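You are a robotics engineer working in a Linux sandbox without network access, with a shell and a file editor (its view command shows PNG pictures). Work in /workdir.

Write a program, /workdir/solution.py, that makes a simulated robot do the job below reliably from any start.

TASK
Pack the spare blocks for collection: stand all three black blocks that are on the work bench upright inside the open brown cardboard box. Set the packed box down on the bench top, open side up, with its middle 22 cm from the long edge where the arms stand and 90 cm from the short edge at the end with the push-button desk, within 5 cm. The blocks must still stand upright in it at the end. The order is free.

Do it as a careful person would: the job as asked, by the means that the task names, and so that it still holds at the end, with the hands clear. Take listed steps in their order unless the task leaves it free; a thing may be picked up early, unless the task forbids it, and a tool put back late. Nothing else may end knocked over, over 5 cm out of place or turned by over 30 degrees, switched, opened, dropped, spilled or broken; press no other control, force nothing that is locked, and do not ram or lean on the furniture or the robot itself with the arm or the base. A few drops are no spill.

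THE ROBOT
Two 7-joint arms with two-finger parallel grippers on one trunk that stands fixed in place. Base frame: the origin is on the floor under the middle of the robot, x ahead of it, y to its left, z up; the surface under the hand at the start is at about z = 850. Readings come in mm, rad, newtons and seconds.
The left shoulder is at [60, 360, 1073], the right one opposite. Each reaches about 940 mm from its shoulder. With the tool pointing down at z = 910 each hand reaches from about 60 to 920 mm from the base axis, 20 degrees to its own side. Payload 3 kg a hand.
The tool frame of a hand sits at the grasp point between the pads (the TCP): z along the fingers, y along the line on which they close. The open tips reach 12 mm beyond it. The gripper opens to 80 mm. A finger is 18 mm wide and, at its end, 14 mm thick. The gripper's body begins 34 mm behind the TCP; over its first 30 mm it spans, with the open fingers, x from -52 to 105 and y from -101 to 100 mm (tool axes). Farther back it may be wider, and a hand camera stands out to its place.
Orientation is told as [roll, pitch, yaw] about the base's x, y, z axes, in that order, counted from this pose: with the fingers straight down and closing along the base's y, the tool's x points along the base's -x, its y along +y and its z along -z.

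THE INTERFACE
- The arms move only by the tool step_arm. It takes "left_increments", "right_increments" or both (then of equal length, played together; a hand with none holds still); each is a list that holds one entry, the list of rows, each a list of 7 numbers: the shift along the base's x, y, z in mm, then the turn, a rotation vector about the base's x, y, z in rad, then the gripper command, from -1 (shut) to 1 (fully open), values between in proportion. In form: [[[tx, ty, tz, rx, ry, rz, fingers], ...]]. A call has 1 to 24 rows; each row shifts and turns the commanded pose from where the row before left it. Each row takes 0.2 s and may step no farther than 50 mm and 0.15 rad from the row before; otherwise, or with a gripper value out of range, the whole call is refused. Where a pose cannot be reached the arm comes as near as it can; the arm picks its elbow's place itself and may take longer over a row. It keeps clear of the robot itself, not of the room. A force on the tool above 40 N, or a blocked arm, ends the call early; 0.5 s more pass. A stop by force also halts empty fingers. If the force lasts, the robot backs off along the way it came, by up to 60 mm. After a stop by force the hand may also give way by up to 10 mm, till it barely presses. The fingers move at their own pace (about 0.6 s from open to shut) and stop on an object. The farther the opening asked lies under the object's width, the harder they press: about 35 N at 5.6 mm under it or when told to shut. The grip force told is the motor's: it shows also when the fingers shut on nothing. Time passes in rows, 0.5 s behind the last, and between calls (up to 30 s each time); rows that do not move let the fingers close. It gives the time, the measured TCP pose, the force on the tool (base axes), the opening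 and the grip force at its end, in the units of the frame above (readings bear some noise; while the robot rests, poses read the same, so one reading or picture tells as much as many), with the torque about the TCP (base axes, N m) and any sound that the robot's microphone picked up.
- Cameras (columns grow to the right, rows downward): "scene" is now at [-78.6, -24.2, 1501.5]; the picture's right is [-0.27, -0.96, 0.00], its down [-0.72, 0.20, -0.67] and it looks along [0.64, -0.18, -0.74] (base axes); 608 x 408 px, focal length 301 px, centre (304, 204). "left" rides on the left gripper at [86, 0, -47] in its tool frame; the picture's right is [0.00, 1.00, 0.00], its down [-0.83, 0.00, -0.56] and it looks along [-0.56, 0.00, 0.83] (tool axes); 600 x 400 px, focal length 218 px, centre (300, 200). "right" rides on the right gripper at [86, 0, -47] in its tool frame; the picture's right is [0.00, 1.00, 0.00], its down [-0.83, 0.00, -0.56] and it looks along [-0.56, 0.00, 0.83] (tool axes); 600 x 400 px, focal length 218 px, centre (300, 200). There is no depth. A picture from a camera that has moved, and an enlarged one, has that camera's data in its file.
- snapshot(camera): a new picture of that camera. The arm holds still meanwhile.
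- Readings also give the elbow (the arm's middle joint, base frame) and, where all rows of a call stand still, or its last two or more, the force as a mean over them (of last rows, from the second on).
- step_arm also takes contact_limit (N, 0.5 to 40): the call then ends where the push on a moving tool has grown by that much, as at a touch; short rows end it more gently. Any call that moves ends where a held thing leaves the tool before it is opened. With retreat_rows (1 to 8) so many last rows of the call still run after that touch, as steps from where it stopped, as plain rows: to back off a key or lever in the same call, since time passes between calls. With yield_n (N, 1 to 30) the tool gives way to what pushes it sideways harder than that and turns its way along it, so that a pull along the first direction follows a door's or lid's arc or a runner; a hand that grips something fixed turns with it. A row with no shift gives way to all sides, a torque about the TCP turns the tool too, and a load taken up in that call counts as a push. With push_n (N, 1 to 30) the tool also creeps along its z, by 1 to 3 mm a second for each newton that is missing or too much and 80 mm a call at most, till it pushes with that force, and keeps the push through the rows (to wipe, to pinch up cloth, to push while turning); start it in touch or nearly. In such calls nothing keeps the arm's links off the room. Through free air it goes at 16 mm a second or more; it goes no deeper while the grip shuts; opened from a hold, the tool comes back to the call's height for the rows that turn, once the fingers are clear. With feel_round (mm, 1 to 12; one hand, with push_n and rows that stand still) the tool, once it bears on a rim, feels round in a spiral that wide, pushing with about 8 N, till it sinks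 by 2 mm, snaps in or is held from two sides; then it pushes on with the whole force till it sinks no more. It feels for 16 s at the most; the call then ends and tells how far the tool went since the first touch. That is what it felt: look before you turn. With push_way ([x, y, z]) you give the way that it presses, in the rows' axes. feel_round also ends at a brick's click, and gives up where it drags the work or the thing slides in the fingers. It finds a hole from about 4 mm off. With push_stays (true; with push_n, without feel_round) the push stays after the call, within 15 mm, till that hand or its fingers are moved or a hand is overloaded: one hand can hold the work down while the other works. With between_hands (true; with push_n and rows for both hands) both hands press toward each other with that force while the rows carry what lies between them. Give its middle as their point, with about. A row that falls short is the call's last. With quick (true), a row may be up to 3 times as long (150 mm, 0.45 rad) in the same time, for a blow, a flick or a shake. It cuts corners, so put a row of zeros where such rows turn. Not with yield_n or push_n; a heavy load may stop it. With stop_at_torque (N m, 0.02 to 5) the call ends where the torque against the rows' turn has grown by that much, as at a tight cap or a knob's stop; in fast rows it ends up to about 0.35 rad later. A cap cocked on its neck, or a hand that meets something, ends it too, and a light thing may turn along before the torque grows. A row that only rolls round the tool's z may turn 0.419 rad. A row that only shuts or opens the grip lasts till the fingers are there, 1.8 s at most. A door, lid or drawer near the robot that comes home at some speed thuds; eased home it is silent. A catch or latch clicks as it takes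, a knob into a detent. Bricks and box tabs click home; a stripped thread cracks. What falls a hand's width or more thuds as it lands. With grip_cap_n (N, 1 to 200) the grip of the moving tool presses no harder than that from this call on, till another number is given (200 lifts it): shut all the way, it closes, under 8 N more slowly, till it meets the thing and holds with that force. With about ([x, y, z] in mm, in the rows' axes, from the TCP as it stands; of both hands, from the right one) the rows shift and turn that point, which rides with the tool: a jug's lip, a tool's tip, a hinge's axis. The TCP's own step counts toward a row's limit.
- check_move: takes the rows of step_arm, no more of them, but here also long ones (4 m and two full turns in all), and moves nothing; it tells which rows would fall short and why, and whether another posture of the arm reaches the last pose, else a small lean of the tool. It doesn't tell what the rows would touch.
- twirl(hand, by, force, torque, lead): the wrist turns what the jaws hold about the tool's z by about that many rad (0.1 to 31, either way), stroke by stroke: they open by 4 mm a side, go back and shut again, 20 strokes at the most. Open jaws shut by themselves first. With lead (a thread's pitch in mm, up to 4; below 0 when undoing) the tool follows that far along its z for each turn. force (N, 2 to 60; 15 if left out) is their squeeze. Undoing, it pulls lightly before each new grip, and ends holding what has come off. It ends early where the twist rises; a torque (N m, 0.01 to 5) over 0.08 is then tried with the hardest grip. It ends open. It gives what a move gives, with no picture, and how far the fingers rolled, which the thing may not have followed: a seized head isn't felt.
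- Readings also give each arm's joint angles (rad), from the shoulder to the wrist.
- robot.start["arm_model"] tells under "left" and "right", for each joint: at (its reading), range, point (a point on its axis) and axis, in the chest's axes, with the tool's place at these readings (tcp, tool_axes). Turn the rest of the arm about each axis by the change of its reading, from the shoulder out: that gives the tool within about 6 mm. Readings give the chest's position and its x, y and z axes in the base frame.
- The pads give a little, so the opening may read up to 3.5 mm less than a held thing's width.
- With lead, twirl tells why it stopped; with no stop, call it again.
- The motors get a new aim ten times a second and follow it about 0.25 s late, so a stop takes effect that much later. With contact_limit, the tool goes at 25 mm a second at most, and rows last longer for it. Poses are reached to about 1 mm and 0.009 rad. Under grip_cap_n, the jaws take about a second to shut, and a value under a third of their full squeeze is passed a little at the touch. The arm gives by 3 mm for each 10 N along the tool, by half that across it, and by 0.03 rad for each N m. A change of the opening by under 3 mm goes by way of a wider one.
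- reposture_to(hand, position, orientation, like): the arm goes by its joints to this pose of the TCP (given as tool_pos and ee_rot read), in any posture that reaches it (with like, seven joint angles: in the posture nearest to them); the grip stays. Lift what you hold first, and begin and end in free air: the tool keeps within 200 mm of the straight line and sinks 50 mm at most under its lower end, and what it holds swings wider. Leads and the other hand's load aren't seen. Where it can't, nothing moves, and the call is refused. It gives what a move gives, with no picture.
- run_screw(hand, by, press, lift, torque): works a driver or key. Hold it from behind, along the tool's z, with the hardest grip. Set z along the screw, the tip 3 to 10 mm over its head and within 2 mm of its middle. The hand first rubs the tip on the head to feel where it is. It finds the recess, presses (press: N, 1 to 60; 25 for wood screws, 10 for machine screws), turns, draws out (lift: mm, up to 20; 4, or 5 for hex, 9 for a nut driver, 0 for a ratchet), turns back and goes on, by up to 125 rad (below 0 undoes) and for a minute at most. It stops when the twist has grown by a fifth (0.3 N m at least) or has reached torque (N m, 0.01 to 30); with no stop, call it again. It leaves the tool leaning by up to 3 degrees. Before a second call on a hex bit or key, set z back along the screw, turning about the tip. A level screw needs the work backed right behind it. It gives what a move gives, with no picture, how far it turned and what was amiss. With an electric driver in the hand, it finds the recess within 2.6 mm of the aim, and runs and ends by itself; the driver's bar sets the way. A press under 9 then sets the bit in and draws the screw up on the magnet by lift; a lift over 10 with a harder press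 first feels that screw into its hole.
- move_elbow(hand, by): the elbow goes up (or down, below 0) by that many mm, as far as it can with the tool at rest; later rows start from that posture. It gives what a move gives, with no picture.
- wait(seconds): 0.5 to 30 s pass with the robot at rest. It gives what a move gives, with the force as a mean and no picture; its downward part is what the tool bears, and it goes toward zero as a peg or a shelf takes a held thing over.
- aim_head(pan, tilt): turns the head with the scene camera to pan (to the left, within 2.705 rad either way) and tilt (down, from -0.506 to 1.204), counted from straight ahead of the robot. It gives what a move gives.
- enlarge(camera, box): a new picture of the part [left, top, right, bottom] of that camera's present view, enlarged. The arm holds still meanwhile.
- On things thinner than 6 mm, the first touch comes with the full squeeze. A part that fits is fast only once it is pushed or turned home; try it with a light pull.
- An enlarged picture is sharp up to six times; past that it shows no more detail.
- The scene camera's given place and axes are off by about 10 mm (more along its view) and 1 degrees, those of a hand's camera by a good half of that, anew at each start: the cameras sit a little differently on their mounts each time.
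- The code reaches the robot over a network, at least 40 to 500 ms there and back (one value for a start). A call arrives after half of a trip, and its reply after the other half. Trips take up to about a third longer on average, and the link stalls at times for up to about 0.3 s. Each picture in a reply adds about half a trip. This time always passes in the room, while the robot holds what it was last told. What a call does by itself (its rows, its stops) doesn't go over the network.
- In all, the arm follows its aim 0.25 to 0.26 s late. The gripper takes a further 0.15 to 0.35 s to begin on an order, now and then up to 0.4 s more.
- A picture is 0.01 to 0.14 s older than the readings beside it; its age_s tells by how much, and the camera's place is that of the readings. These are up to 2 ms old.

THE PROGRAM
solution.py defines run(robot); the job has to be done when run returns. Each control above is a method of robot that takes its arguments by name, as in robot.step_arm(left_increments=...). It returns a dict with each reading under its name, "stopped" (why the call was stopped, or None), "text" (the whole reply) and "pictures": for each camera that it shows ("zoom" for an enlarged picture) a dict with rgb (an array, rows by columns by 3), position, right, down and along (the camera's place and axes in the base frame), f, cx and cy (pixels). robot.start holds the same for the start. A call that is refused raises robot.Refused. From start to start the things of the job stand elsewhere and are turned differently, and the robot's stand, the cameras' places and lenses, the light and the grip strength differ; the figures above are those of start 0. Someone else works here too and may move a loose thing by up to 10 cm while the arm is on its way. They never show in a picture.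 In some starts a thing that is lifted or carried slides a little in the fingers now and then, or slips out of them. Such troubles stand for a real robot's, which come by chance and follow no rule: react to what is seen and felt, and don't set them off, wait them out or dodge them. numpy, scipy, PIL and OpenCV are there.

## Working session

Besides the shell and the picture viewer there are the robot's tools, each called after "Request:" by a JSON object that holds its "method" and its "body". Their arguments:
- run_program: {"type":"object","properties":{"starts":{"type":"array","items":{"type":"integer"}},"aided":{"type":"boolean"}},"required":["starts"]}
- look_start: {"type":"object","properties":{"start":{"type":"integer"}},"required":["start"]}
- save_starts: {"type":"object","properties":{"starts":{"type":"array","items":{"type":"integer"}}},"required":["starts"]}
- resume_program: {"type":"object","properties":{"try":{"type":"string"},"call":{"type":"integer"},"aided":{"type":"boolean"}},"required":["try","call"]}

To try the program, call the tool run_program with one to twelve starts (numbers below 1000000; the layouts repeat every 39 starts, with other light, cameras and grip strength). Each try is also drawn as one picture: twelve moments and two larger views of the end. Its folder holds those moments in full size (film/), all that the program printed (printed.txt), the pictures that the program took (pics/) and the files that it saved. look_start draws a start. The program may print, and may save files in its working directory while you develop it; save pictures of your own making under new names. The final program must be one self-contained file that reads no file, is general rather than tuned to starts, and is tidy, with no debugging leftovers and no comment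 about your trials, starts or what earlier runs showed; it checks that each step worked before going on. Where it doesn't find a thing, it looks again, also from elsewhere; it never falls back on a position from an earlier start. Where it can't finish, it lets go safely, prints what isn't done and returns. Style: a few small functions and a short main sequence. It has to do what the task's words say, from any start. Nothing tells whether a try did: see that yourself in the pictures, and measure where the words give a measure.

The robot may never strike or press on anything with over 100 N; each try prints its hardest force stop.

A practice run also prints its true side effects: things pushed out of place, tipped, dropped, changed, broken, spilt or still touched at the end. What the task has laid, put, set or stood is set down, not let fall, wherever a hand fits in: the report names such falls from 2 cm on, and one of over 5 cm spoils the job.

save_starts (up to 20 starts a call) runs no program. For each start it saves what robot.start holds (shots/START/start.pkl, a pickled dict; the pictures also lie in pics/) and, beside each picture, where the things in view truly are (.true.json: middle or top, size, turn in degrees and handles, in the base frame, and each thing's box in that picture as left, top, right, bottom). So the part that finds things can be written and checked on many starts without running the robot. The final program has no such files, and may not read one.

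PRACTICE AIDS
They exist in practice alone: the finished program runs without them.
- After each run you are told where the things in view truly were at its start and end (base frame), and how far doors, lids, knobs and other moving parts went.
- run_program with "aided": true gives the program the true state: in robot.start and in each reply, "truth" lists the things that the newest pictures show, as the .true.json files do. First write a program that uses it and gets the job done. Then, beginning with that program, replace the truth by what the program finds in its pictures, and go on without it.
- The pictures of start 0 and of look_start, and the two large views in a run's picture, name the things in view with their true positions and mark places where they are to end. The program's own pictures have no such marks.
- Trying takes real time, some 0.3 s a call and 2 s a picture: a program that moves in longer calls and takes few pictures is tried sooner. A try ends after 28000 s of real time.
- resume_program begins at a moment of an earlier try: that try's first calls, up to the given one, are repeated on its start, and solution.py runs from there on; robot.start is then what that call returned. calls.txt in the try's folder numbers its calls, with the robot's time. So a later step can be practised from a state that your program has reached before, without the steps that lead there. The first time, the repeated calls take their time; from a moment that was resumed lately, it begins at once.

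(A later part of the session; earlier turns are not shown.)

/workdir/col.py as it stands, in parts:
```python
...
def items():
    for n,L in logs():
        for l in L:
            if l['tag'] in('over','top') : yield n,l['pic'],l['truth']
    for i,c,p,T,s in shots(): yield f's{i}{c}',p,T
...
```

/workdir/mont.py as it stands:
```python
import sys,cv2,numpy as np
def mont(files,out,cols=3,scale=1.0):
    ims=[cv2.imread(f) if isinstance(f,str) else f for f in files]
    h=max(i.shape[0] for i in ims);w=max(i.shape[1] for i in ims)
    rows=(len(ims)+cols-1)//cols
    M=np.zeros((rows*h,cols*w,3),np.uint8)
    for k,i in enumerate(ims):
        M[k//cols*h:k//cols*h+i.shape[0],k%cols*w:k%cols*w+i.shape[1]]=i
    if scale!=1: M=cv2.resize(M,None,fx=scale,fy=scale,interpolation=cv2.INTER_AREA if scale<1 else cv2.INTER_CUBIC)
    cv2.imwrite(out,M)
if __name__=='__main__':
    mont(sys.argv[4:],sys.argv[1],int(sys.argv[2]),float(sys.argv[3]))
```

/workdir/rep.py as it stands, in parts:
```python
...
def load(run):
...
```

```bash
cd /workdir && cat tail.py; cat simplan.py; cat fuzz.py; cat ed.py; cat lg.sh; cat jt.py; ls
```

```text
# ================================================================ practice harness
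import pickle, time
np.set_printoptions(suppress=True, precision=1, linewidth=200)
Thing.__repr__ = lambda s: f'<{s.kind} {s.x:.0f} {s.y:.0f} {np.degrees(s.yaw):.0f}{" in" if s.boxed else ""}>'
Grip.__repr__ = lambda s: f'[{s.hand} a{s.ahead} h{s.height:.0f} t{np.degrees(s.turn):.0f} p{s.pitch:.2f}]'
LIMIT = 28
DEV = dict(log=[], truth=[], bot=None)
_picture = Bot.picture
def picture(self, hand):
    r = self.robot.snapshot(camera=hand); p = r['pictures'][hand]; DEV['truth'] = r.get('truth', []); DEV['bot'] = self
    if 'truth' in r:
        DEV['log'].append(dict(cam=hand, pic=dict(p, rgb=cv2.imencode('.png', p['rgb'])[1]), truth=r['truth'], pose=self.pose(hand), width=self.width(hand), t=self.state['time_s'], tag=DEV.get('tag')))
    return p
Bot.picture = picture
def traced(name, show):
    f = globals()[name]
    def g(*a, **k):
        old = DEV.get('tag'); DEV['tag'] = name
        show(*a, **k)
        try: return f(*a, **k)
        finally: DEV['tag'] = old
    globals()[name] = g
def now(): return f"{DEV['bot'].state['time_s']:.0f}s #{len(DEV['log'])}"
_survey = survey
def survey(bot, thorough):
    DEV['n'] = DEV.get('n', 0) + 1
    if DEV['n'] > LIMIT: raise Lost('practice limit')
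    DEV['tag'] = 'survey'; n = len(DEV['log']); t0 = time.process_time(); scene = _survey(bot, thorough); T = {}
    for l in DEV['log'][n:]:
        for t in l['truth']:
            if t['name'] == 'black block' and not any(k != 'box' and np.linalg.norm(np.subtract(k, t['centre'])) < 10 for k in T): T[tuple(t['centre'])] = t
            if t['name'] == 'open cardboard box': T.setdefault('box', t)
            if t['name'] == 'ship carton': T['box'] = dict(t, centre=t['top'])
    out = []
    if 'box' in T:
        t = T.pop('box'); out.append(f"box {scene.box.xy - t['centre'][:2]} {np.degrees(wrap(scene.box.yaw - np.radians(t['yaw']), np.pi)):.1f}")
    for t in T.values():
        b = min(scene.blocks, key=lambda b: np.linalg.norm(b.xy - t['centre'][:2]), default=None)
        h = t['foot_top_z'][1] - t['foot_top_z'][0]
        kind = 'upright' if t['tilt'] < 4 else 'flat' if abs(t['tilt'] - 90) < 4 and h < 42 else 'on edge' if abs(t['tilt'] - 90) < 4 and abs(h - 72) < 4 else 'ODD'
        if b is None or np.linalg.norm(b.xy - t['centre'][:2]) > 8 or kind != b.kind or abs(b.foot - t['foot_top_z'][0]) > 3:
            out.append(f"WRONG {kind} {t['centre']} yaw {t['yaw']} tilt {t['tilt']} z {t['foot_top_z']}")
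        else: out.append(f"{b.xy - t['centre'][:2]} {np.degrees(wrap(b.yaw - np.radians(t['yaw']), QUARTER)):.0f}")
    print(now(), 'SURVEY', scene.box, scene.blocks, '|', '; '.join(out), f'cpu {time.process_time() - t0:.1f}')
    DEV['cpu'] = time.process_time()
    return scene
traced('transfer', lambda bot, scene, m: print(now(), '  MOVE', m.block, m.grip, '->', m.target, 'lifts', [round(p[2] - m.end[2]) for p in m.path[::2]], 'lane', round(m.path[1][0] - scene.corner[0]), f'cpu {time.process_time() - DEV["cpu"]:.1f}'))
_drag_plan = drag_plan
def drag_plan(bot, scene, block, shuffle):
    r = _drag_plan(bot, scene, block, shuffle); print(now(), '  DRAG', block, r and (*r[:3], r[3][:2]), f'cpu {time.process_time() - DEV["cpu"]:.1f}'); return r
traced('carry_box', lambda bot, scene, way, shuffle: print(now(), '  BOX', way[0], way[-1]))
traced('take', lambda *a: None)
traced('box_offset', lambda *a: None)
_withdraw = Bot.withdraw
def withdraw(self):
    print(now(), '  at', [(self.pose(h), self.width(h)) for h in SIDE if self.pose(h)[2] < 1200], (self.state['stopped'] or '')[:90]); _withdraw(self)
Bot.withdraw = withdraw
_calibrate = calibrate
def calibrate(bot):
    DEV['tag'] = 'cal'; _calibrate(bot)
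    be = [t for l in DEV['log'] for t in l['truth'] if t['name'] == 'work bench']
    print(now(), 'CAL', [(np.degrees(c.turn).round(2).tolist(), c.shift) for c in bot.cameras.values()], bot.corner, 'goal error', be and bot.corner + FROM_CORNER - np.array(be[0]['top'][:2]) + 200)
_run = run
def run(robot):
    try: _run(robot)
    finally:
        b = DEV['bot']; print(now(), 'END cpu', round(time.process_time())); print(' ' * 3000 + '.')
        if DEV['log']: pickle.dump(dict(log=DEV['log'], cameras={h: vars(c) for h, c in b.cameras.items()}, corner=b.corner), open('log.pkl', 'wb'))
DROPS, CHANCE, NEAR, FAR, BOXDROP, FLIP = 0, 0.7, 70, 170, 0, False
_transfer, _move = transfer, Bot.move
def transfer(bot, scene, m):
    DEV['drop'] = m.target.boxed and not m.block.boxed and DEV.get('drops', 0) < DROPS and np.random.rand() < CHANCE
    try: _transfer(bot, scene, m)
    finally: DEV['drop'] = False
def move(self, paths, step=45):
    if DEV.get('drop') and self.holding:
        (hand, P), = paths.items(); a, b = P[-2:]; self.play({hand: P[:-1]}, 40); n = np.linalg.norm((b - a)[:2]); d = np.random.uniform(NEAR, FAR)
        DEV['drops'] = DEV.get('drops', 0) + 1; at = lambda s: b + (a - b) * np.clip(s / n, 0, 1)
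        self.play({hand: [a, at(d + 60)]}, 40); self.holding = []; self.opening[hand] = 70
        self.play({hand: [at(d - 60), at(d - 60) + [0, 0, 1, 0, 0, 0]]}, 40); print(now(), f'  INJECTED {d:.0f}'); raise Slip('injected')
    if DEV.get('tag') == 'carry_box' and step == 20 and np.random.rand() < BOXDROP and DEV.get('bd', 0) < 2:
        DEV['bd'] = DEV.get('bd', 0) + 1; n = np.random.randint(1, 6); self.play({h: p[:n] for h, p in paths.items()}, 20)
        hand = np.random.choice(list(paths)); self.holding.remove(hand); self.opening[hand] = 50
        self.play({h: p[n:n + 2] for h, p in paths.items()}, 20); self.opening[hand] = 0; self.play({h: [self.aim[h] + [0, 0, 0.1, 0, 0, 0]] for h in paths})
        print(now(), '  INJECTED box', hand, n); raise Slip('injected')
    _move(self, paths, step)
Bot.move = move
_top = top_end_first
def top_end_first(views, block):
    b = _top(views, block)
    return replace(b, yaw=b.yaw + np.pi) if FLIP and b.kind in ('flat', 'on edge') and not DEV.get('flipped') else b
_transfer2 = transfer
def transfer(bot, scene, m):
    _transfer2(bot, scene, m)
    if m.block.kind != m.target.kind: DEV['flipped'] = True
_play, _lower = Bot.play, lower
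def play(self, paths, step=45, **o):
    try: return _play(self, paths, step, **o)
    finally:
        s = self.state['stopped']
        if s and 'left the tool' not in s and ('contact_limit' not in o or max(np.linalg.norm(self.state[h + '_force']) for h in paths) > 20):
            print(now(), '  STOP', s[:150], [(self.pose(h), self.width(h), self.state[h + '_force']) for h in paths], o)
Bot.play = play
def lower(bot, hand, pose, boxed):
    r = _lower(bot, hand, pose, boxed); dz = bot.pose(hand)[2] - pose[2]
    if not r or abs(dz + 1) > 5 or VERBOSE: print(now(), f'  LOWER {r} dz {dz:.1f} width {bot.width(hand)}', bot.state[hand + '_force'], (bot.state['stopped'] or '')[:100])
    return r
VERBOSE = False
_sag = sag
def sag(bot, hand, load):
    old, DEV['tag'] = DEV.get('tag'), 'sag'; r = _sag(bot, hand, load); DEV['tag'] = old
    T = [round(bot.pose(hand)[2] - t['centre'][2] - 25) for t in DEV['truth'] if t['name'] == 'black block' and np.linalg.norm(bot.pose(hand)[:2] - t['centre'][:2]) < 30]
    if r > 5 or T and abs(T[0] - r) > 5: print(now(), '  SAG', r, T)
    return r
_move2, _play2 = Bot.move, Bot.play
DEV['joints'] = []
def play(self, paths, step=45, **o):
    try: return _play2(self, paths, step, **o)
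    finally:
        s = self.state
        DEV['joints'].append(dict(t=s['time_s'], tag=DEV.get('tag'), **{h: (self.pose(h), np.array(s[h + '_joint angles']), np.array(s[h + '_elbow'])) for h in SIDE}))
Bot.play = play
def move(self, paths, step=45):
    try: _move2(self, paths, step)
    except Slip: raise
    except Setback:
        print(now(), '  SHORT', {h: (np.round(p[-1], 2).tolist(), np.round(self.pose(h), 2).tolist(), self.state[h + '_joint angles'], self.state[h + '_elbow']) for h, p in paths.items()}, repr(self.state['text'][:500])); raise
Bot.move = move
_run2 = run
def run(robot):
    try: _run2(robot)
    finally: pickle.dump(dict(joints=DEV['joints'], model=robot.start.get('arm_model')), open('joints.pkl', 'wb'))
_box_plan, _box_holds, _can, _straighten = box_plan, box_holds, Bot.can_reach, Bot.straighten
FORCE = None
def box_holds(loaded):
    for price, holds in _box_holds(loaded):
        if FORCE and len(holds) == 1 and not loaded:
            u, v = map(abs, holds[0][1:3]); price -= 3000 * ((u, v) == FORCE)
        if FORCE == (0, 117) and len(holds) == 2: continue
        yield price, holds
def box_plan(bot, scene, way, shuffle):
    DEV['no'] = 0; r = _box_plan(bot, scene, way, shuffle)
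    print(now(), '  HOLD', {h: (way[0].local(p[0]).round(), round(p[0][5], 2)) for h, p in r.items()}, 'refused', DEV['no']); return r
def can_reach(self, paths):
    r = _can(self, paths); DEV['no'] = DEV.get('no', 0) + (not r); return r
Bot.can_reach = can_reach
def straighten(self):
    t = self.state['time_s']; _straighten(self); z = [self.state[h + '_elbow'][2] for h in SIDE]
    if min(z) < 1335 or self.state['stopped']: print(now(), '  ELBOW', z, self.state['stopped'])
    DEV['joints'].append(dict(t=self.state['time_s'], tag='STRAIGHT', **{h: (self.pose(h), np.array(self.state[h + '_joint angles']), np.array(self.state[h + '_elbow'])) for h in SIDE}))
Bot.straighten = straighten
PRESTOOD = False
_pack = pack_and_deliver
def pack_and_deliver(bot, stood):
    if PRESTOOD: stood.update(SLOTS)
    _pack(bot, stood)
_find_bins = find_bins
def find_bins(views, box, corner):
    r = _find_bins(views, box, corner); off = [(b.xy - corner - [423, 525]).round() for b in r]
    if not r or np.linalg.norm(off[0]) > 6: print('  BIN', r, off)
    return r
CASES = []
_transfer3 = transfer
def transfer(bot, scene, m):
    b = m.block
    if CASES and m.grip.hand == 'right' and m.target.boxed and not b.boxed:
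        def ways():
            for yaw in (b.yaw, b.yaw + np.pi):
                for y in (330, 400, 470):
                    yield Grip('right', -3, 73, yaw - b.yaw - QUARTER, -QUARTER / 2), Grip('right', 25, 21, 0, QUARTER / 2), Thing('flat', *scene.corner + [170, y], -QUARTER)
        t = plan(bot, scene, b, list(ways()), 0)
        if t:
            print(now(), '  STAGE', CASES[0]); _transfer3(bot, scene, t)
            flat = t.target; sc = replace(scene, blocks=scene.others(b) + [flat]); x, y, yaw = CASES.pop(0)
            g = Grip('right', 0, 22, 0, 0); take(bot, sc, flat, g)
            end = g.on(Thing('flat', *scene.corner + [x, y], np.radians(yaw)))
            bot.move({'right': [at_height(bot.aim['right'], 1030), at_height(end, 1030)]}); bot.feel({'right': at_height(end, 922)})
            bot.let_go(['right']); raise Slip('staged')
    _transfer3(bot, scene, m)
# offline: play the planner on the true layouts with a fake reach check
import json,glob,sys
from rep import *
class B:
    def can_reach(s,paths): return all(250<np.linalg.norm(wrist(p)-[60,360*SIDE[hand],1073])<803 for hand,path in paths.items() for p in path)
def layout(s):
    T={}
    for f in glob.glob(f'shots/{s}/**/*.true.json',recursive=True):
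        J=json.load(open(f)); J=J if isinstance(J,list) else [v for v in J.values() if isinstance(v,list)][0]
        for t in J: T[t['name'],tuple(t.get('centre',t.get('top',[0])))]=t
    be=[t for (k,_),t in T.items() if k=='work bench']
    if not be: return
    c=np.array(be[0]['top'][:2])-[420,1100]
    bl=[Thing('upright',*p[:2],np.radians(t['yaw'])) for (k,p),t in T.items() if k=='black block' and p[0]-c[0]<800]
    bx=[Thing('box',*p[:2],QUARTER+wrap(np.radians(t['yaw'])-QUARTER,np.pi)) for (k,p),t in T.items() if k=='open cardboard box']
    return Scene(bx[0],bl,[Thing('desk',*c+DESK,0),Thing('bin',*c+[423,527],0)],c,set())
if __name__=='__main__':
  for s in map(int,sys.argv[1:]):
    sc=layout(s)
    if not sc: continue
    line=f'{s}:'
    for _ in range(12):
        t0=time.process_time(); done=False
        for kind,blocks in wishes(sc):
            ms=[plan(B(),sc,b,kind(sc,b),0) for b in blocks]
            if any(ms):
                m=min(filter(None,ms)); sc.blocks=sc.others(m.block)+[m.target]; sc.stood|={sc.slot_of(m.target)}-{None}
                line+=f" {kind.__name__[:4]}{(m.block.xy-sc.corner).round()}>{(m.target.xy-sc.corner).round()}{[round(p[2]-m.end[2]) for p in m.path[::2]]}L{m.path[1][0]-sc.corner[0]:.0f}{'P' if m.grip.pitch else ''}{'W' if m.grip.width(m.block)>50 else ''} {time.process_time()-t0:.1f}s" if kind is parking else f" pack{'P' if m.grip.pitch else ''}{'W' if m.grip.width(m.block)>50 else ''}"; done=True; break
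            elif blocks: line+=' STUCK'
        if not done:
            if len(sc.stood)==3: break
            sc.box=sc.packing_way()[-1]; line+=' BOX'
    print(line.replace('. ',',').replace(' .','').replace('.]',']'),flush=True)
# offline: the main loop on an ideal world with slips and noise, to find loops and dead ends
import sys
from simplan import *
def overlap(sc,b,new):
    P=new.place(lattice(*zip(new.extent*[-1,-1,0],new.extent*[1,1,0])))
    if any(o.gap(P).min()<2 for o in sc.others(b)+sc.obstacles): return True
    L=abs(sc.box.local(P))
    return not (L<INNER-2).all() if new.boxed else sc.box.gap(P).min()<2
def land(sc,b,xy,spread,rs):
    for _ in range(300):
        p=xy+rs.randn(2)*spread; kind=rs.choice(['upright','flat','on edge'],p=[.35,.6,.05])
        new=Thing(kind,*p,rs.rand()*2*np.pi,BOX_FLOOR if (abs(sc.box.local(p))<INNER).all() else BENCH)
        if not overlap(sc,b,new) and 25<p[0]-sc.corner[0]<470+300*new.boxed: return new
        spread+=0.5
    return b
def episode(seed):
    rs=np.random.RandomState(seed); sc=None
    while not sc: sc=layout(rs.randint(26))
    out=[]; drags=misses=0
    for n in range(50):
        if drags>7: break
        sc.stood&={sc.slot_of(b) for b in sc.blocks}
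        if len(sc.stood)==3: return True,out
        wanted=[b for _,bs in wishes(sc) for b in bs]
        if not wanted:
            old,sc.box=sc.box,sc.packing_way()[-1]; sc.box=replace(sc.box,x=sc.box.x+rs.randn()*3,y=sc.box.y+rs.randn()*3); out.append('BOX')
            sc.blocks=[Thing(b.kind,*sc.box.at(*old.local(b.xy)),b.yaw+sc.box.yaw-old.yaw,b.foot) if b.boxed else b for b in sc.blocks]
        elif m:=best_move(B(),sc,300*misses):
            b=m.block; sc.stood.discard(sc.slot_of(b)); drags=misses=0
            if rs.rand()<SLIP:
                i=rs.randint(len(m.path)//2)*2; u=rs.rand(); p=m.path[i]*u+m.path[i+1]*(1-u)
                new=land(sc,b,p[:2],30+0.45*(p[2]-m.end[2]),rs); out.append(f'slip{b}>{new}')
            else:
                t=m.target; new=replace(t,x=t.x+rs.randn()*3,y=t.y+rs.randn()*3,yaw=t.yaw+rs.randn()*0.05); sc.stood|={sc.slot_of(t)}-{None}; out.append(f'{b}>{t}')
            sc.blocks=sc.others(b)+[new]
        else:
            drags+=1
            for b in wanted:
                if w:=drag_plan(B(),sc,b,60*(drags-1)):
                    new=b
                    for u in np.linspace(0,1,10):
                        c=replace(b,x=b.x+u*w[3][0],y=b.y+u*w[3][1])
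                        if u and overlap(sc,b,c): break
                        new=c
                    sc.blocks=sc.others(b)+[new]; out.append(f'drag{b}>{new}'); break
            else:
                out.append(f'STUCK {sc.box} {sc.blocks}'); misses+=1
                if misses>1: pickle.dump(sc,open(f'/tmp/fz{seed}.pkl','wb')); return False,out
    out.append(f'END {sc.box} {sc.blocks}'); pickle.dump(sc,open(f'/tmp/fz{seed}.pkl','wb')); return False,out
SLIP=0.3
for seed in range(int(sys.argv[1]),int(sys.argv[2])) if __name__=='__main__' else ():
    t0=time.process_time(); ok,out=episode(seed)
    print(seed,ok,len(out),'slips',sum(o[:4]=='slip' for o in out),'drags',sum(o[:4]=='drag' for o in out),f'{time.process_time()-t0:.0f}s',flush=True)
    if not ok or len(out)>10+3*sum(o[:4]=='slip' for o in out): print('    '+'\n    '.join(out),flush=True)
class F:
    def __init__(s,name): s.name=name; s.s=open(name).read()
    def rep(s,a,b):
        assert s.s.count(a)==1,(s.s.count(a),a); s.s=s.s.replace(a,b)
    def between(s,a,b,new):
        assert s.s.count(a)==1,(s.s.count(a),a)
        i=s.s.index(a); j=s.s.index(b,i); s.s=s.s[:i]+new+s.s[j:]
    def save(s): open(s.name,'w').write(s.s)
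#!/bin/bash
for r in "$@"; do echo == $r; grep -v '^ *\.$' runs/$r/printed.txt | sed -e 's/stopped in row \([0-9]*\) (\([a-z]*\) hand): /r\1 /; s/; the commanded.*//; s/array//g; s/  */ /g; s/cpu [0-9.]*$//' | awk '/SURVEY/ && !/WRONG/ {sub(/\|.*/,"")} {print}' | cut -c1-${W:-230}; done
import pickle,sys,numpy as np
np.set_printoptions(suppress=True,precision=2,linewidth=220)
J=pickle.load(open(f'runs/{sys.argv[1]}/joints.pkl','rb'))['joints']
for j in J:
    print(f"{j['t']:.0f} {str(j['tag'])[:7]:7s}", ' | '.join(f"{' '.join(f'{v:5.0f}' for v in j[h][0][:3])} {j[h][0][4]:5.2f} {j[h][0][5]:5.2f} q {' '.join(f'{v:5.2f}' for v in j[h][1])} e {' '.join(f'{v:4.0f}' for v in j[h][2])}" for h in ('left','right')))
a_.py
aided.py
bare.py
bench.py
bins.py
cal.py
col.py
core.py
core_v1.py
core_v2.py
core_v3.py
core_v4.py
core_v5.py
core_v6.py
data.py
ed.py
exp.py
exp_slide.py
final_v1.py
final_v2.py
fp.py
fuzz.py
fz1.txt
fz2.txt
jt.py
lab.py
lg.sh
lib0.py
lib1.py
mont.py
mounts.pkl
mounts.py
mv.py
o1
o2
padcal.py
padcal2.py
per.py
pics
plot.py
rep.py
rot.pkl
rot.py
runs
shots
simplan.py
solution.py
start0
summ.py
t.py
tail.py
v
```

```bash
cd /workdir && ls runs | tail -8; ls runs/048* ; W=260 ./lg.sh $(ls runs | grep '^048' | tail -1) | head -70
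```

```text
045_start1039
045_start1040
045_start1041
045_start1042
046_start1041
047_start1031
048_start1040
048_start1042
runs/048_start1040:
calls.txt
film
film.png
joints.pkl
log.pkl
pics
printed.txt
solution.py

runs/048_start1042:
calls.txt
film
film.png
joints.pkl
log.pkl
pics
printed.txt
solution.py
== 048_start1042
10s #8 CAL [([0.05, -0.53, 0.19], ([-1.3, 8. , 6.6])), ([-0.45, -0.58, -0.38], ([-2.1, -5.9, -1.9]))] [ 342. -948.] goal error [2. 2.]
25s #13 SURVEY <box 774 -47 180> [<upright 550 -257 83>, <upright 379 -178 114>, <upright 413 -52 95>] 
25s #13 MOVE <upright 413 -52 95> [left a0 h73 t180 p0.00] -> <upright 522 317 180> lifts [20] lane 180 
80s #20 SURVEY <box 774 -47 179> [<upright 550 -256 83>, <upright 521 318 3>, <upright 380 -179 114>] 
80s #20 MOVE <upright 550 -256 83> [right a0 h73 t0 p0.00] -> <upright 522 -558 0> lifts [20] lane 180 
124s #27 SURVEY <box 774 -47 179> [<upright 521 318 4>, <upright 523 -559 -3>, <upright 380 -180 -68>] 
124s #27 MOVE <upright 380 -180 -68> [right a0 h73 t180 p0.00] -> <upright 492 -418 180> lifts [20] lane 150 
166s #34 SURVEY <box 774 -47 179> [<upright 492 -418 175>, <upright 521 318 3>, <upright 523 -560 -4>] 
166s #34 BOX <box 774 -47 179> <box 560 -48 90>
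166s #34 HOLD {'right': (([ 0., 117.]), np.float64(3.13))} refused 0
215s #40 SURVEY <box 564 -44 90> [<upright 493 -418 -0>, <upright 521 317 181>, <upright 522 -559 181>] 
215s #40 MOVE <upright 493 -418 -0> [right a0 h73 t0 p0.00] -> <upright 608 -80 0 in> lifts [14, 179] lane 151 
265s #50 SURVEY <box 564 -44 90> [<upright 521 317 181>, <upright 521 -560 179>, <upright 611 -82 181 in>] 
265s #50 MOVE <upright 521 317 181> [left a0 h73 t180 p0.00] -> <upright 608 -7 180 in> lifts [14, 179] lane 179 
316s #60 SURVEY <box 564 -44 90> [<upright 522 -560 -0>, <upright 610 -81 179 in>, <upright 609 -4 184 in>] 
316s #60 STAGE (423, 634, -90)
316s #60 MOVE <upright 522 -560 -0> [right a-3 h73 t-90 p-0.79] -> <flat 512 -548 -90> lifts [92] lane 170 
Looking again: the block has been moved.
332s #62 at [(([ 522.7, -558.6, 977.2, -0. , -0.8, -1.4]), 79.8)] 
348s #67 SURVEY <box 564 -44 90> [<upright 522 -559 2>, <upright 611 -81 -0 in>, <upright 609 -4 183 in>] 
348s #67 STAGE (423, 634, -90)
348s #67 MOVE <upright 522 -559 2> [right a-3 h73 t-90 p-0.79] -> <flat 512 -548 -90> lifts [92] lane 170 
Looking again: the block has been moved.
362s #69 at [(([ 520.7, -559.6, 978.5, 0. , -0.8, -1.4]), 79.8)] 
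395s #78 SURVEY <box 564 -44 90> [<upright 523 -559 185>, <upright 610 -81 179 in>, <upright 609 -4 184 in>] 
395s #78 DRAG <upright 523 -559 185> ('right', 0, ([ 522.6, -558.9, 959. , 0. , 0. , 0. ]), ([ -0., -100.])) 
443s #85 SURVEY <box 564 -44 90> [<flat 520 -613 271>, <upright 611 -80 179 in>, <upright 609 -5 5 in>] 
443s #85 MOVE <flat 520 -613 271> [right a25 h21 t0 p0.79] -> <upright 520 -613 361> lifts [0] lane 178 
500s #92 SURVEY <box 564 -44 90> [<upright 522 -615 -2>, <upright 611 -81 180 in>, <upright 610 -5 3 in>] 
500s #92 STAGE (423, 634, -90)
500s #92 MOVE <upright 522 -615 -2> [right a-3 h73 t-90 p-0.79] -> <flat 512 -548 -90> lifts [92] lane 170 
Looking again: the block has been moved.
513s #94 at [(([ 520.1, -613.5, 978.2, -0. , -0.8, -1.4]), 79.8)] 
529s #99 SURVEY <box 564 -44 90> [<upright 522 -614 179>, <upright 611 -80 180 in>, <upright 609 -5 2 in>] 
529s #99 STAGE (423, 634, -90)
529s #99 MOVE <upright 522 -614 179> [right a-3 h73 t90 p-0.79] -> <flat 512 -548 -90> lifts [92] lane 170 
Looking again: the block has been moved.
544s #101 at [(([ 518.8, -615.4, 977.7, 0. , -0.8, -1.5]), 79.8)] 
577s #110 SURVEY <box 564 -44 90> [<upright 521 -614 180>, <upright 610 -80 -0 in>, <upright 609 -4 5 in>] 
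577s #110 DRAG <upright 521 -614 180> ('right', 0, ([ 520.6, -614. , 959. , 0. , 0. , 0. ]), ([ -0., -100.])) 
628s #117 SURVEY <box 564 -44 90> [<flat 522 -623 271>, <upright 609 -81 180 in>, <upright 608 -5 185 in>] 
628s #117 MOVE <flat 522 -623 271> [right a25 h21 t0 p0.79] -> <upright 522 -623 361> lifts [0] lane 180 
680s #124 SURVEY <box 564 -44 90> [<upright 523 -624 -1>, <upright 611 -80 180 in>, <upright 609 -4 3 in>] 
680s #124 STAGE (423, 634, -90)
680s #124 MOVE <upright 523 -624 -1> [right a-3 h73 t-90 p-0.79] -> <flat 512 -548 -90> lifts [92] lane 170 
Looking again: the block has been moved.
693s #126 at [(([ 520.7, -623. , 978.6, 0. , -0.8, -1.5]), 79.9)] 
711s #131 SURVEY <box 565 -44 90> [<upright 524 -625 -0>, <upright 611 -81 0 in>, <upright 609 -5 184 in>] 
711s #131 STAGE (423, 634, -90)
711s #131 MOVE <upright 524 -625 -0> [right a-3 h73 t-90 p-0.79] -> <flat 512 -548 -90> lifts [92] lane 170 
Looking again: the block has been moved.
724s #133 at [(([ 520.5, -621.9, 981.7, -0. , -0.8, -1.6]), 79.9)] 
754s #142 SURVEY <box 564 -44 90> [<upright 524 -624 -0>, <upright 611 -81 -0 in>, <upright 610 -4 2 in>] 
754s #142 DRAG <upright 524 -624 -0> ('right', 0, ([ 523.6, -623.6, 959. , 0. , 0. , 0. ]), ([ -0., -100.])) 
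802s #149 SURVEY <box 564 -44 90> [<flat 524 -652 270>, <upright 611 -80 179 in>, <upright 609 -4 6 in>] 
802s #149 MOVE <flat 524 -652 270> [right a25 h21 t0 p0.79] -> <upright 524 -652 360> lifts [0] lane 182 
858s #156 SURVEY <box 564 -44 90> [<upright 525 -650 -0>, <upright 611 -81 180 in>, <upright 610 -5 1 in>] 
858s #156 STAGE (423, 634, -90)
858s #156 MOVE <upright 525 -650 -0> [right a-3 h73 t-90 p-0.79] -> <flat 512 -618 -90> lifts [92] lane 170 
Looking again: the block has been moved.
872s #158 at [(([ 522.7, -649. , 978.1, 0. , -0.8, -1.6]), 80.0)] 
888s #163 SURVEY <box 564 -44 90> [<upright 525 -652 179>, <upright 610 -81 -0 in>, <upright 609 -5 183 in>] 
888s #163 STAGE (423, 634, -90)
888s #163 MOVE <upright 525 -652 179> [right a-3 h73 t90 p-0.79] -> <flat 512 -618 -90> lifts [92] lane 170 
Looking again: staged.
952s #167 at [(([ 764.4, -315.1, 1081.2, -0. , 0. , -1.6]), 79.9)] 
970s #174 SURVEY <box 564 -44 90> [<upright 610 -81 -1 in>, <upright 608 -4 183 in>, <flat 763 -318 271>] 
970s #174 MOVE <flat 763 -318 271> [right a0 h22 t180 p0.35] -> <flat 522 -523 -90> lifts [98, 32, 32] lane 225 
Looking again: the hand met something.
```

```bash
cd /workdir && W=300 ./lg.sh 048_start1042 | tail -n +68; python3 jt.py 048_start1042 | awk '$1>=968 && $1<=1080' | cut -d'|' -f2 | head -40
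```

```text
970s #174 SURVEY <box 564 -44 90> [<upright 610 -81 -1 in>, <upright 608 -4 183 in>, <flat 763 -318 271>] 
970s #174 MOVE <flat 763 -318 271> [right a0 h22 t180 p0.35] -> <flat 522 -523 -90> lifts [98, 32, 32] lane 225 
Looking again: the hand met something.
993s #176 at [(([ 768.2, -312.5, 888.2, -0. , 0.3, 1.5]), 79.9)] r4 the arm was blocked (forearm on something outside); the com
1026s #185 SURVEY <box 566 -45 91> [<upright 612 -82 0 in>, <upright 611 -5 2 in>, <flat 765 -317 270>] 
1026s #185 DRAG <flat 765 -317 270> ('right', 0, ([ 764.8, -317.4, 899. , 0. , 0. , 0.8]), ([-100., 0.])) 
1077s #192 SURVEY <box 566 -45 91> [<upright 610 -81 180 in>, <upright 611 -6 182 in>, <flat 668 -310 271>] 
1077s #192 MOVE <flat 668 -310 271> [right a0 h22 t180 p0.35] -> <flat 522 -523 -90> lifts [32, 32, 32] lane 225 
Looking again: the hand met something.
1100s #194 at [(([ 667.5, -309.3, 885.3, -0. , 0.3, 1.5]), 79.6)] r4 the arm was blocked (forearm on something outside); the com
1126s #201 SURVEY <box 566 -45 91> [<upright 612 -81 180 in>, <upright 611 -6 181 in>, <flat 666 -310 270>] 
1126s #201 MOVE <flat 666 -310 270> [right a0 h22 t180 p0.35] -> <flat 522 -523 -90> lifts [32, 32, 32] lane 225 
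Looking again: the hand met something.
1146s #203 at [(([ 667.9, -312.6, 885. , -0. , 0.3, 1.5]), 79.6)] r4 the arm was blocked (forearm on something outside); the com
1180s #212 SURVEY <box 567 -45 91> [<upright 613 -81 180 in>, <upright 612 -5 184 in>, <flat 665 -311 270>] 
1180s #212 DRAG <flat 665 -311 270> ('right', 0, ([ 665. , -310.6, 899. , 0. , 0. , 1.6]), ([-86.6, -50. ])) 
 BIN [<bin 767 -429 5>] [([ 2., -6.])]
1235s #219 SURVEY <box 567 -45 91> [<flat 583 -356 274>, <upright 613 -81 -1 in>, <upright 611 -5 5 in>] 
1235s #219 MOVE <flat 583 -356 274> [right a0 h22 t180 p0.00] -> <flat 522 -523 -90> lifts [32, 42, 32] lane 225 
 BIN [<bin 766 -429 4>] [([ 1., -6.])]
1294s #228 SURVEY <box 567 -45 91> [<flat 525 -517 271>, <upright 614 -81 179 in>, <upright 612 -5 186 in>] 
1294s #228 MOVE <flat 525 -517 271> [right a25 h21 t0 p0.79] -> <upright 525 -517 361> lifts [0] lane 183 
1346s #235 SURVEY <box 567 -45 91> [<upright 526 -519 178>, <upright 614 -81 181 in>, <upright 612 -5 2 in>] 
1346s #235 STAGE (283, 518, -25)
1346s #235 MOVE <upright 526 -519 178> [right a-3 h73 t90 p-0.79] -> <flat 512 -478 -90> lifts [92] lane 170 
Looking again: the block has been moved.
1361s #237 at [(([ 522.7, -519.7, 976.7, 0. , -0.8, -1.4]), 80.0)] 
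 BIN [<bin 766 -429 5>] [([ 1., -6.])]
1379s #242 SURVEY <box 567 -45 91> [<upright 527 -518 180>, <upright 615 -81 1 in>, <upright 612 -5 4 in>] 
1379s #242 STAGE (283, 518, -25)
1379s #242 MOVE <upright 527 -518 180> [right a-3 h73 t90 p-0.79] -> <flat 512 -478 -90> lifts [92] lane 170 
Looking again: the block has been moved.
1394s #244 at [(([ 525.6, -517.2, 979.3, -0. , -0.8, -1.4]), 80.0)] 
1427s #253 SURVEY <box 567 -45 91> [<upright 527 -519 -0>, <upright 613 -81 180 in>, <upright 611 -4 2 in>] 
1427s #253 DRAG <upright 527 -519 -0> ('right', 0, ([ 526.5, -518.7, 959. , 0. , 0. , 0.8]), ([ -0., -100.])) 
 BIN [<bin 766 -429 5>] [([ 1., -6.])]
1479s #260 SURVEY <box 566 -45 91> [<flat 525 -573 270>, <upright 613 -82 179 in>, <upright 611 -5 184 in>] 
1479s #260 MOVE <flat 525 -573 270> [right a25 h21 t0 p0.79] -> <upright 525 -573 360> lifts [0] lane 183 
 BIN [<bin 766 -429 5>] [([ 1., -6.])]
1534s #267 SURVEY <box 567 -45 91> [<upright 529 -577 0>, <upright 613 -81 0 in>, <upright 611 -5 3 in>] 
1534s #267 STAGE (283, 518, -25)
1534s #267 MOVE <upright 529 -577 0> [right a-3 h73 t-90 p-0.79] -> <flat 512 -548 -90> lifts [92] lane 170 
Looking again: the block has been moved.
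1551s #269 at [(([ 526.4, -577.7, 978.4, 0. , -0.8, -1.7]), 80.1)] 
 BIN [<bin 766 -429 5>] [([ 1., -6.])]
1571s #274 SURVEY <box 567 -45 91> [<upright 528 -576 1>, <upright 614 -81 0 in>, <upright 612 -5 3 in>] 
1571s #274 STAGE (283, 518, -25)
1571s #274 MOVE <upright 528 -576 1> [right a-3 h73 t-90 p-0.79] -> <flat 512 -548 -90> lifts [92] lane 170 
Looking again: staged.
1639s #278 at [(([ 624.4, -430.3, 1081.3, 0. , 0. , -0.4]), 79.9)] 
 BIN [<bin 771 -429 5>] [([ 6., -6.])]
1661s #285 SURVEY <box 567 -45 91> [<flat 595 -426 328>, <upright 614 -82 0 in>, <upright 611 -6 183 in>] 
1661s #285 MOVE <flat 595 -426 328> [right a-22 h22 t0 p0.00] -> <flat 522 -523 -90> lifts [32, 32, 32] lane 225 
 BIN [<bin 769 -429 5>] [([ 4., -6.])]
1719s #294 SURVEY <box 567 -45 91> [<flat 524 -521 270>, <upright 614 -81 181 in>, <upright 612 -5 182 in>] 
1719s #294 MOVE <flat 524 -521 270> [right a25 h21 t0 p0.79] -> <upright 524 -521 360> lifts [0] lane 182 
 BIN [<bin 770 -429 5>] [([ 5., -6.])]
1774s #301 SURVEY <box 567 -45 91> [<upright 525 -520 179>, <upright 614 -81 182 in>, <upright 613 -5 1 in>] 
1774s #301 STAGE (325, 330, 20)
1774s #301 MOVE <upright 525 -520 179> [right a-3 h73 t90 p-0.79] -> <flat 512 -478 -90> lifts [92] lane 170 
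Looking again: the block has been moved.
1790s #303 at [(([ 523.8, -518.4, 977.4, 0. , -0.8, -1.6]), 79.9)] 
 BIN [<bin 770 -429 5>] [([ 5., -6.])]
1807s #308 SURVEY <box 567 -45 91> [<upright 525 -519 -2>, <upright 614 -81 181 in>, <upright 612 -5 4 in>] 
1807s #308 STAGE (325, 330, 20)
1807s #308 MOVE <upright 525 -519 -2> [right a-3 h73 t-90 p-0.79] -> <flat 512 -478 -90> lifts [92] lane 170 
Looking again: the block has been moved.
1821s #310 at [(([ 524.2, -518.4, 977.3, -0. , -0.8, -1.5]), 79.9)] 
 BIN [<bin 769 -428 4>] [([ 4., -5.])]
1852s #319 SURVEY <box 567 -45 91> [<upright 525 -519 181>, <upright 613 -81 179 in>, <upright 611 -4 4 in>] 
1852s #319 DRAG <upright 525 -519 181> ('right', 0, ([ 524.9, -518.7, 959. , 0. , 0. , 0.8]), ([ -0., -100.])) 
 BIN [<bin 771 -428 4>] [([ 6., -5.])]
1905s #326 SURVEY <box 567 -45 91> [<flat 525 -563 270>, <upright 613 -82 0 in>, <upright 611 -6 183 in>] 
1905s #326 MOVE <flat 525 -563 270> [right a25 h21 t0 p0.79] -> <upright 525 -563 360> lifts [0] lane 183 
 BIN [<bin 770 -429 5>] [([ 5., -6.])]
1959s #333 SURVEY <box 567 -45 91> [<upright 528 -565 179>, <upright 614 -81 182 in>, <upright 613 -5 3 in>] 
1959s #333 STAGE (325, 330, 20)
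1959s #333 MOVE <upright 528 -565 179> [right a-3 h73 t90 p-0.79] -> <flat 512 -548 -90> lifts [92] lane 170 
Looking again: the block has been moved.
1976s #335 at [(([ 528.2, -565.9, 976.5, 0. , -0.8, -1.5]), 80.1)] 
 BIN [<bin 770 -429 5>] [([ 5., -6.])]
1995s #340 SURVEY <box 567 -45 91> [<upright 528 -565 180>, <upright 614 -81 182 in>, <upright 613 -5 184 in>] 
1995s #340 STAGE (325, 330, 20)
1995s #340 MOVE <upright 528 -565 180> [right a-3 h73 t90 p-0.79] -> <flat 512 -548 -90> lifts [92] lane 170 
Looking again: the block has been moved.
2011s #342 at [(([ 527.1, -567.8, 975.8, 0. , -0.8, -1.4]), 80.1)] 
 BIN [<bin 769 -429 4>] [([ 4., -6.])]
2043s #351 SURVEY <box 567 -45 91> [<upright 528 -564 180>, <upright 613 -81 1 in>, <upright 611 -4 186 in>] 
2043s #351 DRAG <upright 528 -564 180> ('right', 0, ([ 528.1, -564.4, 959. , 0. , 0. , 0. ]), ([ -0., -100.])) 
 BIN [<bin 770 -429 5>] [([ 5., -6.])]
2094s #358 SURVEY <box 567 -45 91> [<flat 528 -611 271>, <upright 614 -81 180 in>, <upright 612 -5 6 in>] 
2094s #358 MOVE <flat 528 -611 271> [right a25 h21 t0 p0.79] -> <upright 528 -611 361> lifts [0] lane 186 
 BIN [<bin 770 -429 4>] [([ 5., -6.])]
2147s #365 SURVEY <box 567 -45 91> [<upright 532 -613 1>, <upright 614 -82 180 in>, <upright 612 -6 5 in>] 
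2147s #365 STAGE (325, 330, 20)
2147s #365 MOVE <upright 532 -613 1> [right a-3 h73 t-90 p-0.79] -> <flat 512 -548 -90> lifts [92] lane 170 
Looking again: staged.
2214s #369 at [(([ 665.5, -619.3, 1081.7, 0. , 0. , 0.3]), 79.9)] 
 BIN [<bin 770 -429 4>] [([ 5., -6.])]
2232s #376 SURVEY <box 567 -45 91> [<flat 618 -627 0>, <upright 614 -82 179 in>, <upright 611 -5 4 in>] 
2232s #376 MOVE <flat 618 -627 0> [right a0 h22 t0 p0.00] -> <flat 522 -628 -90> lifts [32, 32, 32] lane 225 
2268s #378 at [(([ 521. , -629.3, 1079.7, 0. , 0. , -1.6]), 79.8)] 
Not done: 1 blocks are left to pack and the box is not delivered (practice limit).
2268s #378 END 
   401  -620  1250  0.20 -0.00 q  0.27 -0.40 -0.68  1.89 -0.32  1.76 -0.38 e   11 -428 1387
   762  -316  1078  0.35  1.59 q  0.48  0.57 -0.46  1.32 -0.12  1.32 -1.47 e  284 -284 1300
   762  -317  1047  0.35  1.59 q  0.48  0.58 -0.45  1.38 -0.12  1.26 -1.46 e  285 -284 1296
   763  -316   917  0.35  1.56 q  0.47  0.72 -0.43  1.49 -0.08  1.03 -1.38 e  312 -272 1262
   762  -315   917  0.35  1.55 q  0.47  0.73 -0.43  1.49 -0.08  1.04 -1.37 e  317 -273 1261
   768  -312   888  0.34  1.53 q  0.46  0.77 -0.41  1.49 -0.07  0.97 -1.35 e  322 -268 1245
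   768  -313   920  0.34  1.53 q  0.46  0.73 -0.41  1.48 -0.09  1.02 -1.35 e  317 -270 1261
   767  -315  1081  0.34  1.53 q  0.45  0.58 -0.41  1.29 -0.13  1.34 -1.42 e  286 -290 1298
   330  -238  1250  0.00  0.00 q  0.57 -0.81 -0.09  2.31 -0.07  1.64  0.50 e  -81 -455 1350
   330  -238  1250  0.00  0.00 q  0.57 -0.81 -0.09  2.31 -0.07  1.64  0.50 e  -81 -455 1350
   330  -239  1250 -0.01  0.00 q  0.57 -0.81 -0.09  2.32 -0.07  1.63  0.50 e  -81 -458 1351
   578  -194  1201  0.20  0.00 q  0.55  0.08 -0.28  1.61  0.08  1.65  0.27 e  160 -326 1381
   581   -46  1200  0.20  0.00 q  0.64  0.29 -0.17  1.32  0.14  1.71  0.48 e  202 -267 1351
   400  -620  1247  0.20  0.00 q  0.30 -0.41 -0.71  1.89 -0.33  1.76 -0.37 e   12 -432 1388
   600  -332  1253  0.29  0.00 q  0.47  0.21 -0.49  1.32  0.09  1.94 -0.01 e  200 -335 1368
   766  -316  1078  0.01  0.80 q  0.34  0.55 -0.39  1.32  0.20  1.32 -0.84 e  287 -314 1302
   765  -316   898  0.01  0.79 q  0.34  0.70 -0.34  1.53  0.26  0.95 -0.88 e  320 -299 1264
   765  -316   898  0.00  0.80 q  0.34  0.70 -0.34  1.53  0.27  0.95 -0.88 e  320 -299 1264
   666  -315   898  0.00  0.80 q  0.42  0.43 -0.36  2.00  0.21  0.75 -0.86 e  256 -304 1328
   665  -316   928  0.00  0.80 q  0.43  0.37 -0.37  1.99  0.18  0.81 -0.84 e  243 -310 1342
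   664  -314  1081  0.00  0.80 q  0.43  0.18 -0.38  1.83  0.07  1.15 -0.77 e  191 -332 1369
   330  -241  1250 -0.00  0.00 q  0.44 -0.81 -0.02  2.32 -0.01  1.63  0.43 e  -93 -435 1351
   330  -241  1250 -0.00  0.00 q  0.44 -0.81 -0.02  2.32 -0.01  1.63  0.43 e  -93 -435 1351
   331  -240  1250  0.00  0.00 q  0.46 -0.81 -0.03  2.32 -0.02  1.63  0.44 e  -95 -441 1353
   581  -194  1199  0.20  0.00 q  0.41  0.09 -0.14  1.60  0.07  1.65  0.28 e  166 -324 1381
   580   -47  1200  0.20  0.00 q  0.53  0.29 -0.03  1.32  0.10  1.71  0.51 e  207 -278 1352
   399  -620  1250  0.20 -0.00 q  0.14 -0.37 -0.59  1.89 -0.29  1.74 -0.42 e   18 -411 1393
```

View /workdir/runs/048_start1042/film.png

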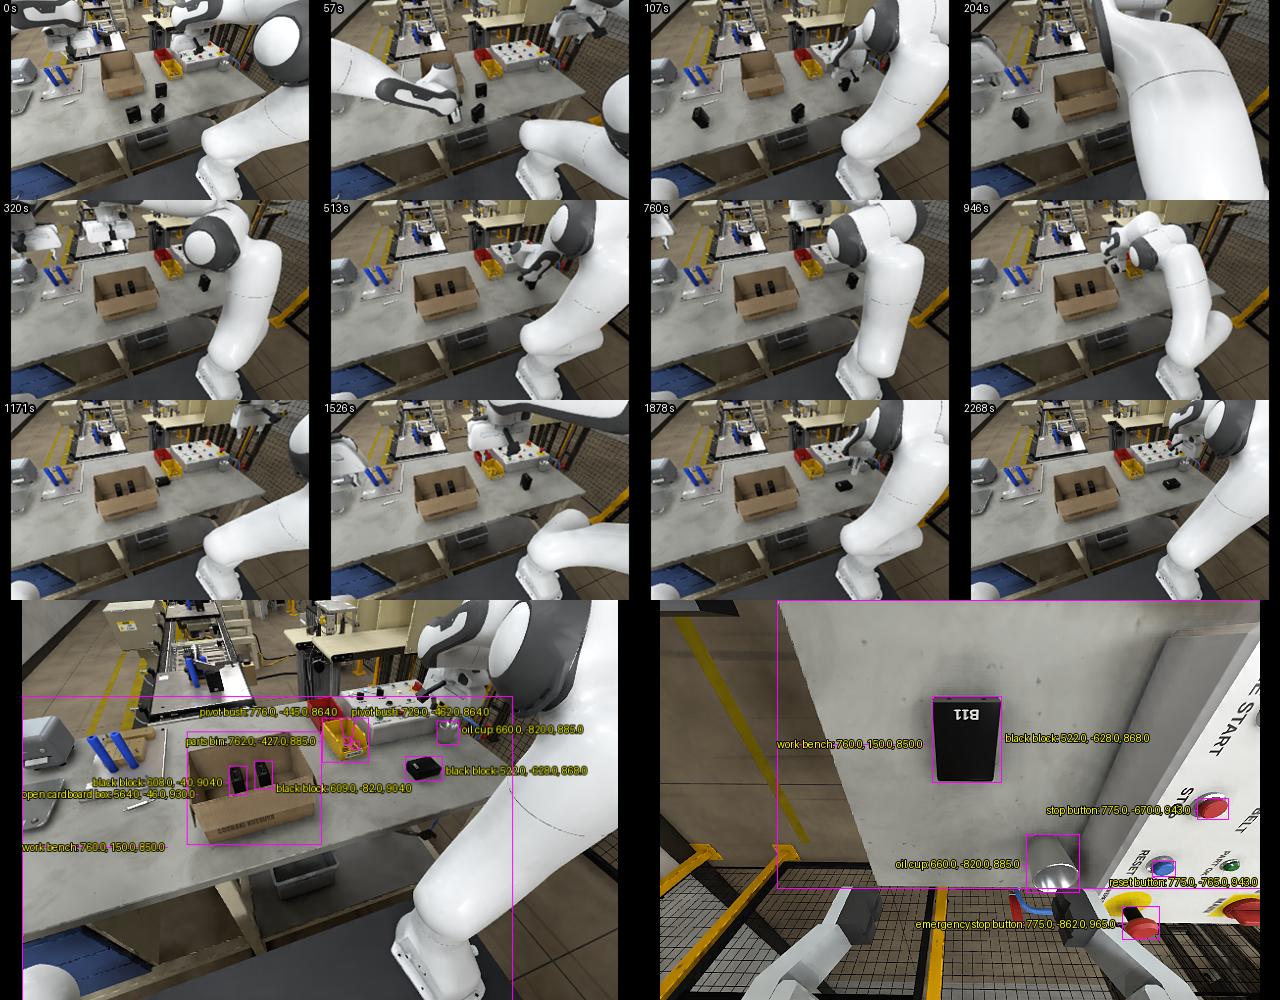

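```bash
cd /workdir && grep -l "forearm" runs/*/printed.txt runs/*/calls.txt 2>/dev/null | head -20; grep -h "MOVE" runs/*/printed.txt | grep -E "p-?0.35" | awk '{$1="";$2="";print}' | cut -c1-130 | head -40; cat rep.py | head -20; python3 - <<'E'
import pickle,numpy as np
D=pickle.load(open('runs/048_start1042/joints.pkl','rb'))
m=D['model']['right']; print(m if not isinstance(m,dict) else {k:v for k,v in m.items()})
E
```

```text
runs/020_start6/printed.txt
runs/048_start1042/printed.txt
  MOVE <upright 593 -55 51 in> [right a0 h78 t0 p-0.35] -> <upright 500 -392 0> lift 190
  MOVE <upright 652 -42 20 in> [right a0 h78 t0 p-0.35] -> <upright 646 -46 -1 in> lift 20
  MOVE <upright 621 -161 90 in> [left a0 h78 t180 p-0.35] -> <upright 440 268 0> lift 190
  MOVE <upright 622 -40 90 in> [right a0 h78 t0 p-0.35] -> <upright 620 -47 90 in> lift 20
  MOVE <upright 504 376 3> [left a0 h78 t0 p-0.35] -> <upright 624 94 -0 in> lift 190
  MOVE <upright 628 -82 0 in> [left a0 h78 t270 p-0.35] -> <upright 440 542 0> lift 190
  MOVE <upright 589 -85 147 in> [right a0 h78 t180 p-0.35] -> <upright 601 -71 180 in> lift 125
  MOVE <upright 624 -81 182 in> [left a0 h78 t90 p-0.35] -> <upright 470 392 180> lift 190
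  MOVE <upright 622 -75 3 in> [left a0 h78 t270 p-0.35] -> <upright 470 392 0> lift 190
  MOVE <upright 578 -42 20 in> [left a0 h78 t270 p-0.35] -> <upright 470 392 0> lift 190
  MOVE <upright 590 -88 87> [left a0 h78 t270 p-0.35] -> <upright 550 252 0> lift 20
  MOVE <upright 524 29 256> [left a0 h78 t90 p-0.35] -> <upright 518 319 180> lifts [20] lane 180 cpu 0.2
  MOVE <upright 502 -209 61> [right a0 h78 t0 p-0.35] -> <upright 492 -538 0> lifts [20] lane 150 cpu 0.2
  MOVE <upright 613 -55 13 in> [right a0 h78 t0 p-0.35] -> <upright 622 -64 0 in> lifts [20] lane 280 cpu 0.0
  MOVE <upright 578 -265 200> [right a0 h78 t270 p-0.35] -> <upright 472 -383 180> lifts [188, 78, 20] lane 110 cpu 1.0
  MOVE <upright 528 28 74> [left a0 h78 t270 p-0.35] -> <upright 526 317 0> lifts [20] lane 180 cpu 0.2
  MOVE <upright 499 -209 62> [right a0 h78 t0 p-0.35] -> <upright 488 -538 0> lifts [20] lane 150 cpu 0.2
  MOVE <upright 304 -241 21> [right a0 h78 t0 p0.35] -> <upright 392 -398 0> lifts [20] lane 150 cpu 0.4
  MOVE <upright 591 -87 91> [left a0 h78 t270 p-0.35] -> <upright 520 267 0> lifts [20, 20, 20] lane 225 cpu 0.4
  MOVE <flat 711 -307 269> [right a0 h22 t180 p0.35] -> <flat 472 -523 -90> lifts [32, 32, 32] lane 225 cpu 0.3
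  MOVE <flat 763 -318 271> [right a0 h22 t180 p0.35] -> <flat 522 -523 -90> lifts [98, 32, 32] lane 225 cpu 0.9
  MOVE <flat 668 -310 271> [right a0 h22 t180 p0.35] -> <flat 522 -523 -90> lifts [32, 32, 32] lane 225 cpu 0.3
  MOVE <flat 666 -310 270> [right a0 h22 t180 p0.35] -> <flat 522 -523 -90> lifts [32, 32, 32] lane 225 cpu 0.3
import pickle, cv2, numpy as np, time, glob
import core
from core import *
from mont import mont
np.set_printoptions(suppress=True, precision=1, linewidth=200)
Thing.__repr__ = lambda s: f'<{s.kind} {s.x:.0f} {s.y:.0f} {np.degrees(s.yaw):.0f}{" in" if s.boxed else ""}>'
def load(run):
    f=glob.glob(f'runs/{run}/**/log.pkl',recursive=True)[0]
    D=pickle.load(open(f,'rb'))
    if 'cameras' in D: D['cams']={h:Camera(**c) for h,c in D['cameras'].items()}
    else:
        M=pickle.load(open('rot.pkl','rb')); D['cams']={}
        for h in SIDE:
            L=[l for l in D['log'] if l['cam']==h and l['tag']=='cal']
            c=Camera(D['white'][h],np.radians(M[run,h][:3])); c.shift=mount_shift([pic(l) for l in L],L[-1]['pose'],c); D['cams'][h]=c
    return D
def surveys(D):
    G=[];cur=[]
    for i,l in enumerate(D['log']):
        if l['tag']=='survey':
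{'at': [-0.08308, -0.26913, -0.01222, 2.2136, -0.00349, 1.19695, -0.09372], 'range': [[-2.86234, 2.86234], [-1.72788, 1.72788], [-2.86234, 2.86234], [0.10472, 3.03687], [-2.86234, 2.86234], [-0.57596, 3.12414], [-3.64774, 2.07694]], 'point': [[60.0, -360.0, 0.0], [60.0, -360.0, 0.0], [-23.7, -353.0, 304.6], [55.4, -360.6, 326.6], [441.3, -397.2, 263.2], [441.3, -397.2, 263.2], [528.9, -405.4, 156.2]], 'axis': [[0.0, 0.0, 1.0], [0.083, 0.9965, 0.0], [-0.265, 0.0221, 0.964], [0.0948, 0.9955, 0.0033], [0.9269, -0.0871, -0.3651], [0.0935, 0.9956, 0.0], [0.0, 0.0, -1.0]], 'slides': [False, False, False, False, False, False, False], 'tcp': [528.9, -405.4, 56.2], 'tool_axes': [[-1.0, 0.0, 0.0], [0.0, 1.0, 0.0], [0.0, 0.0, -1.0]]}
```

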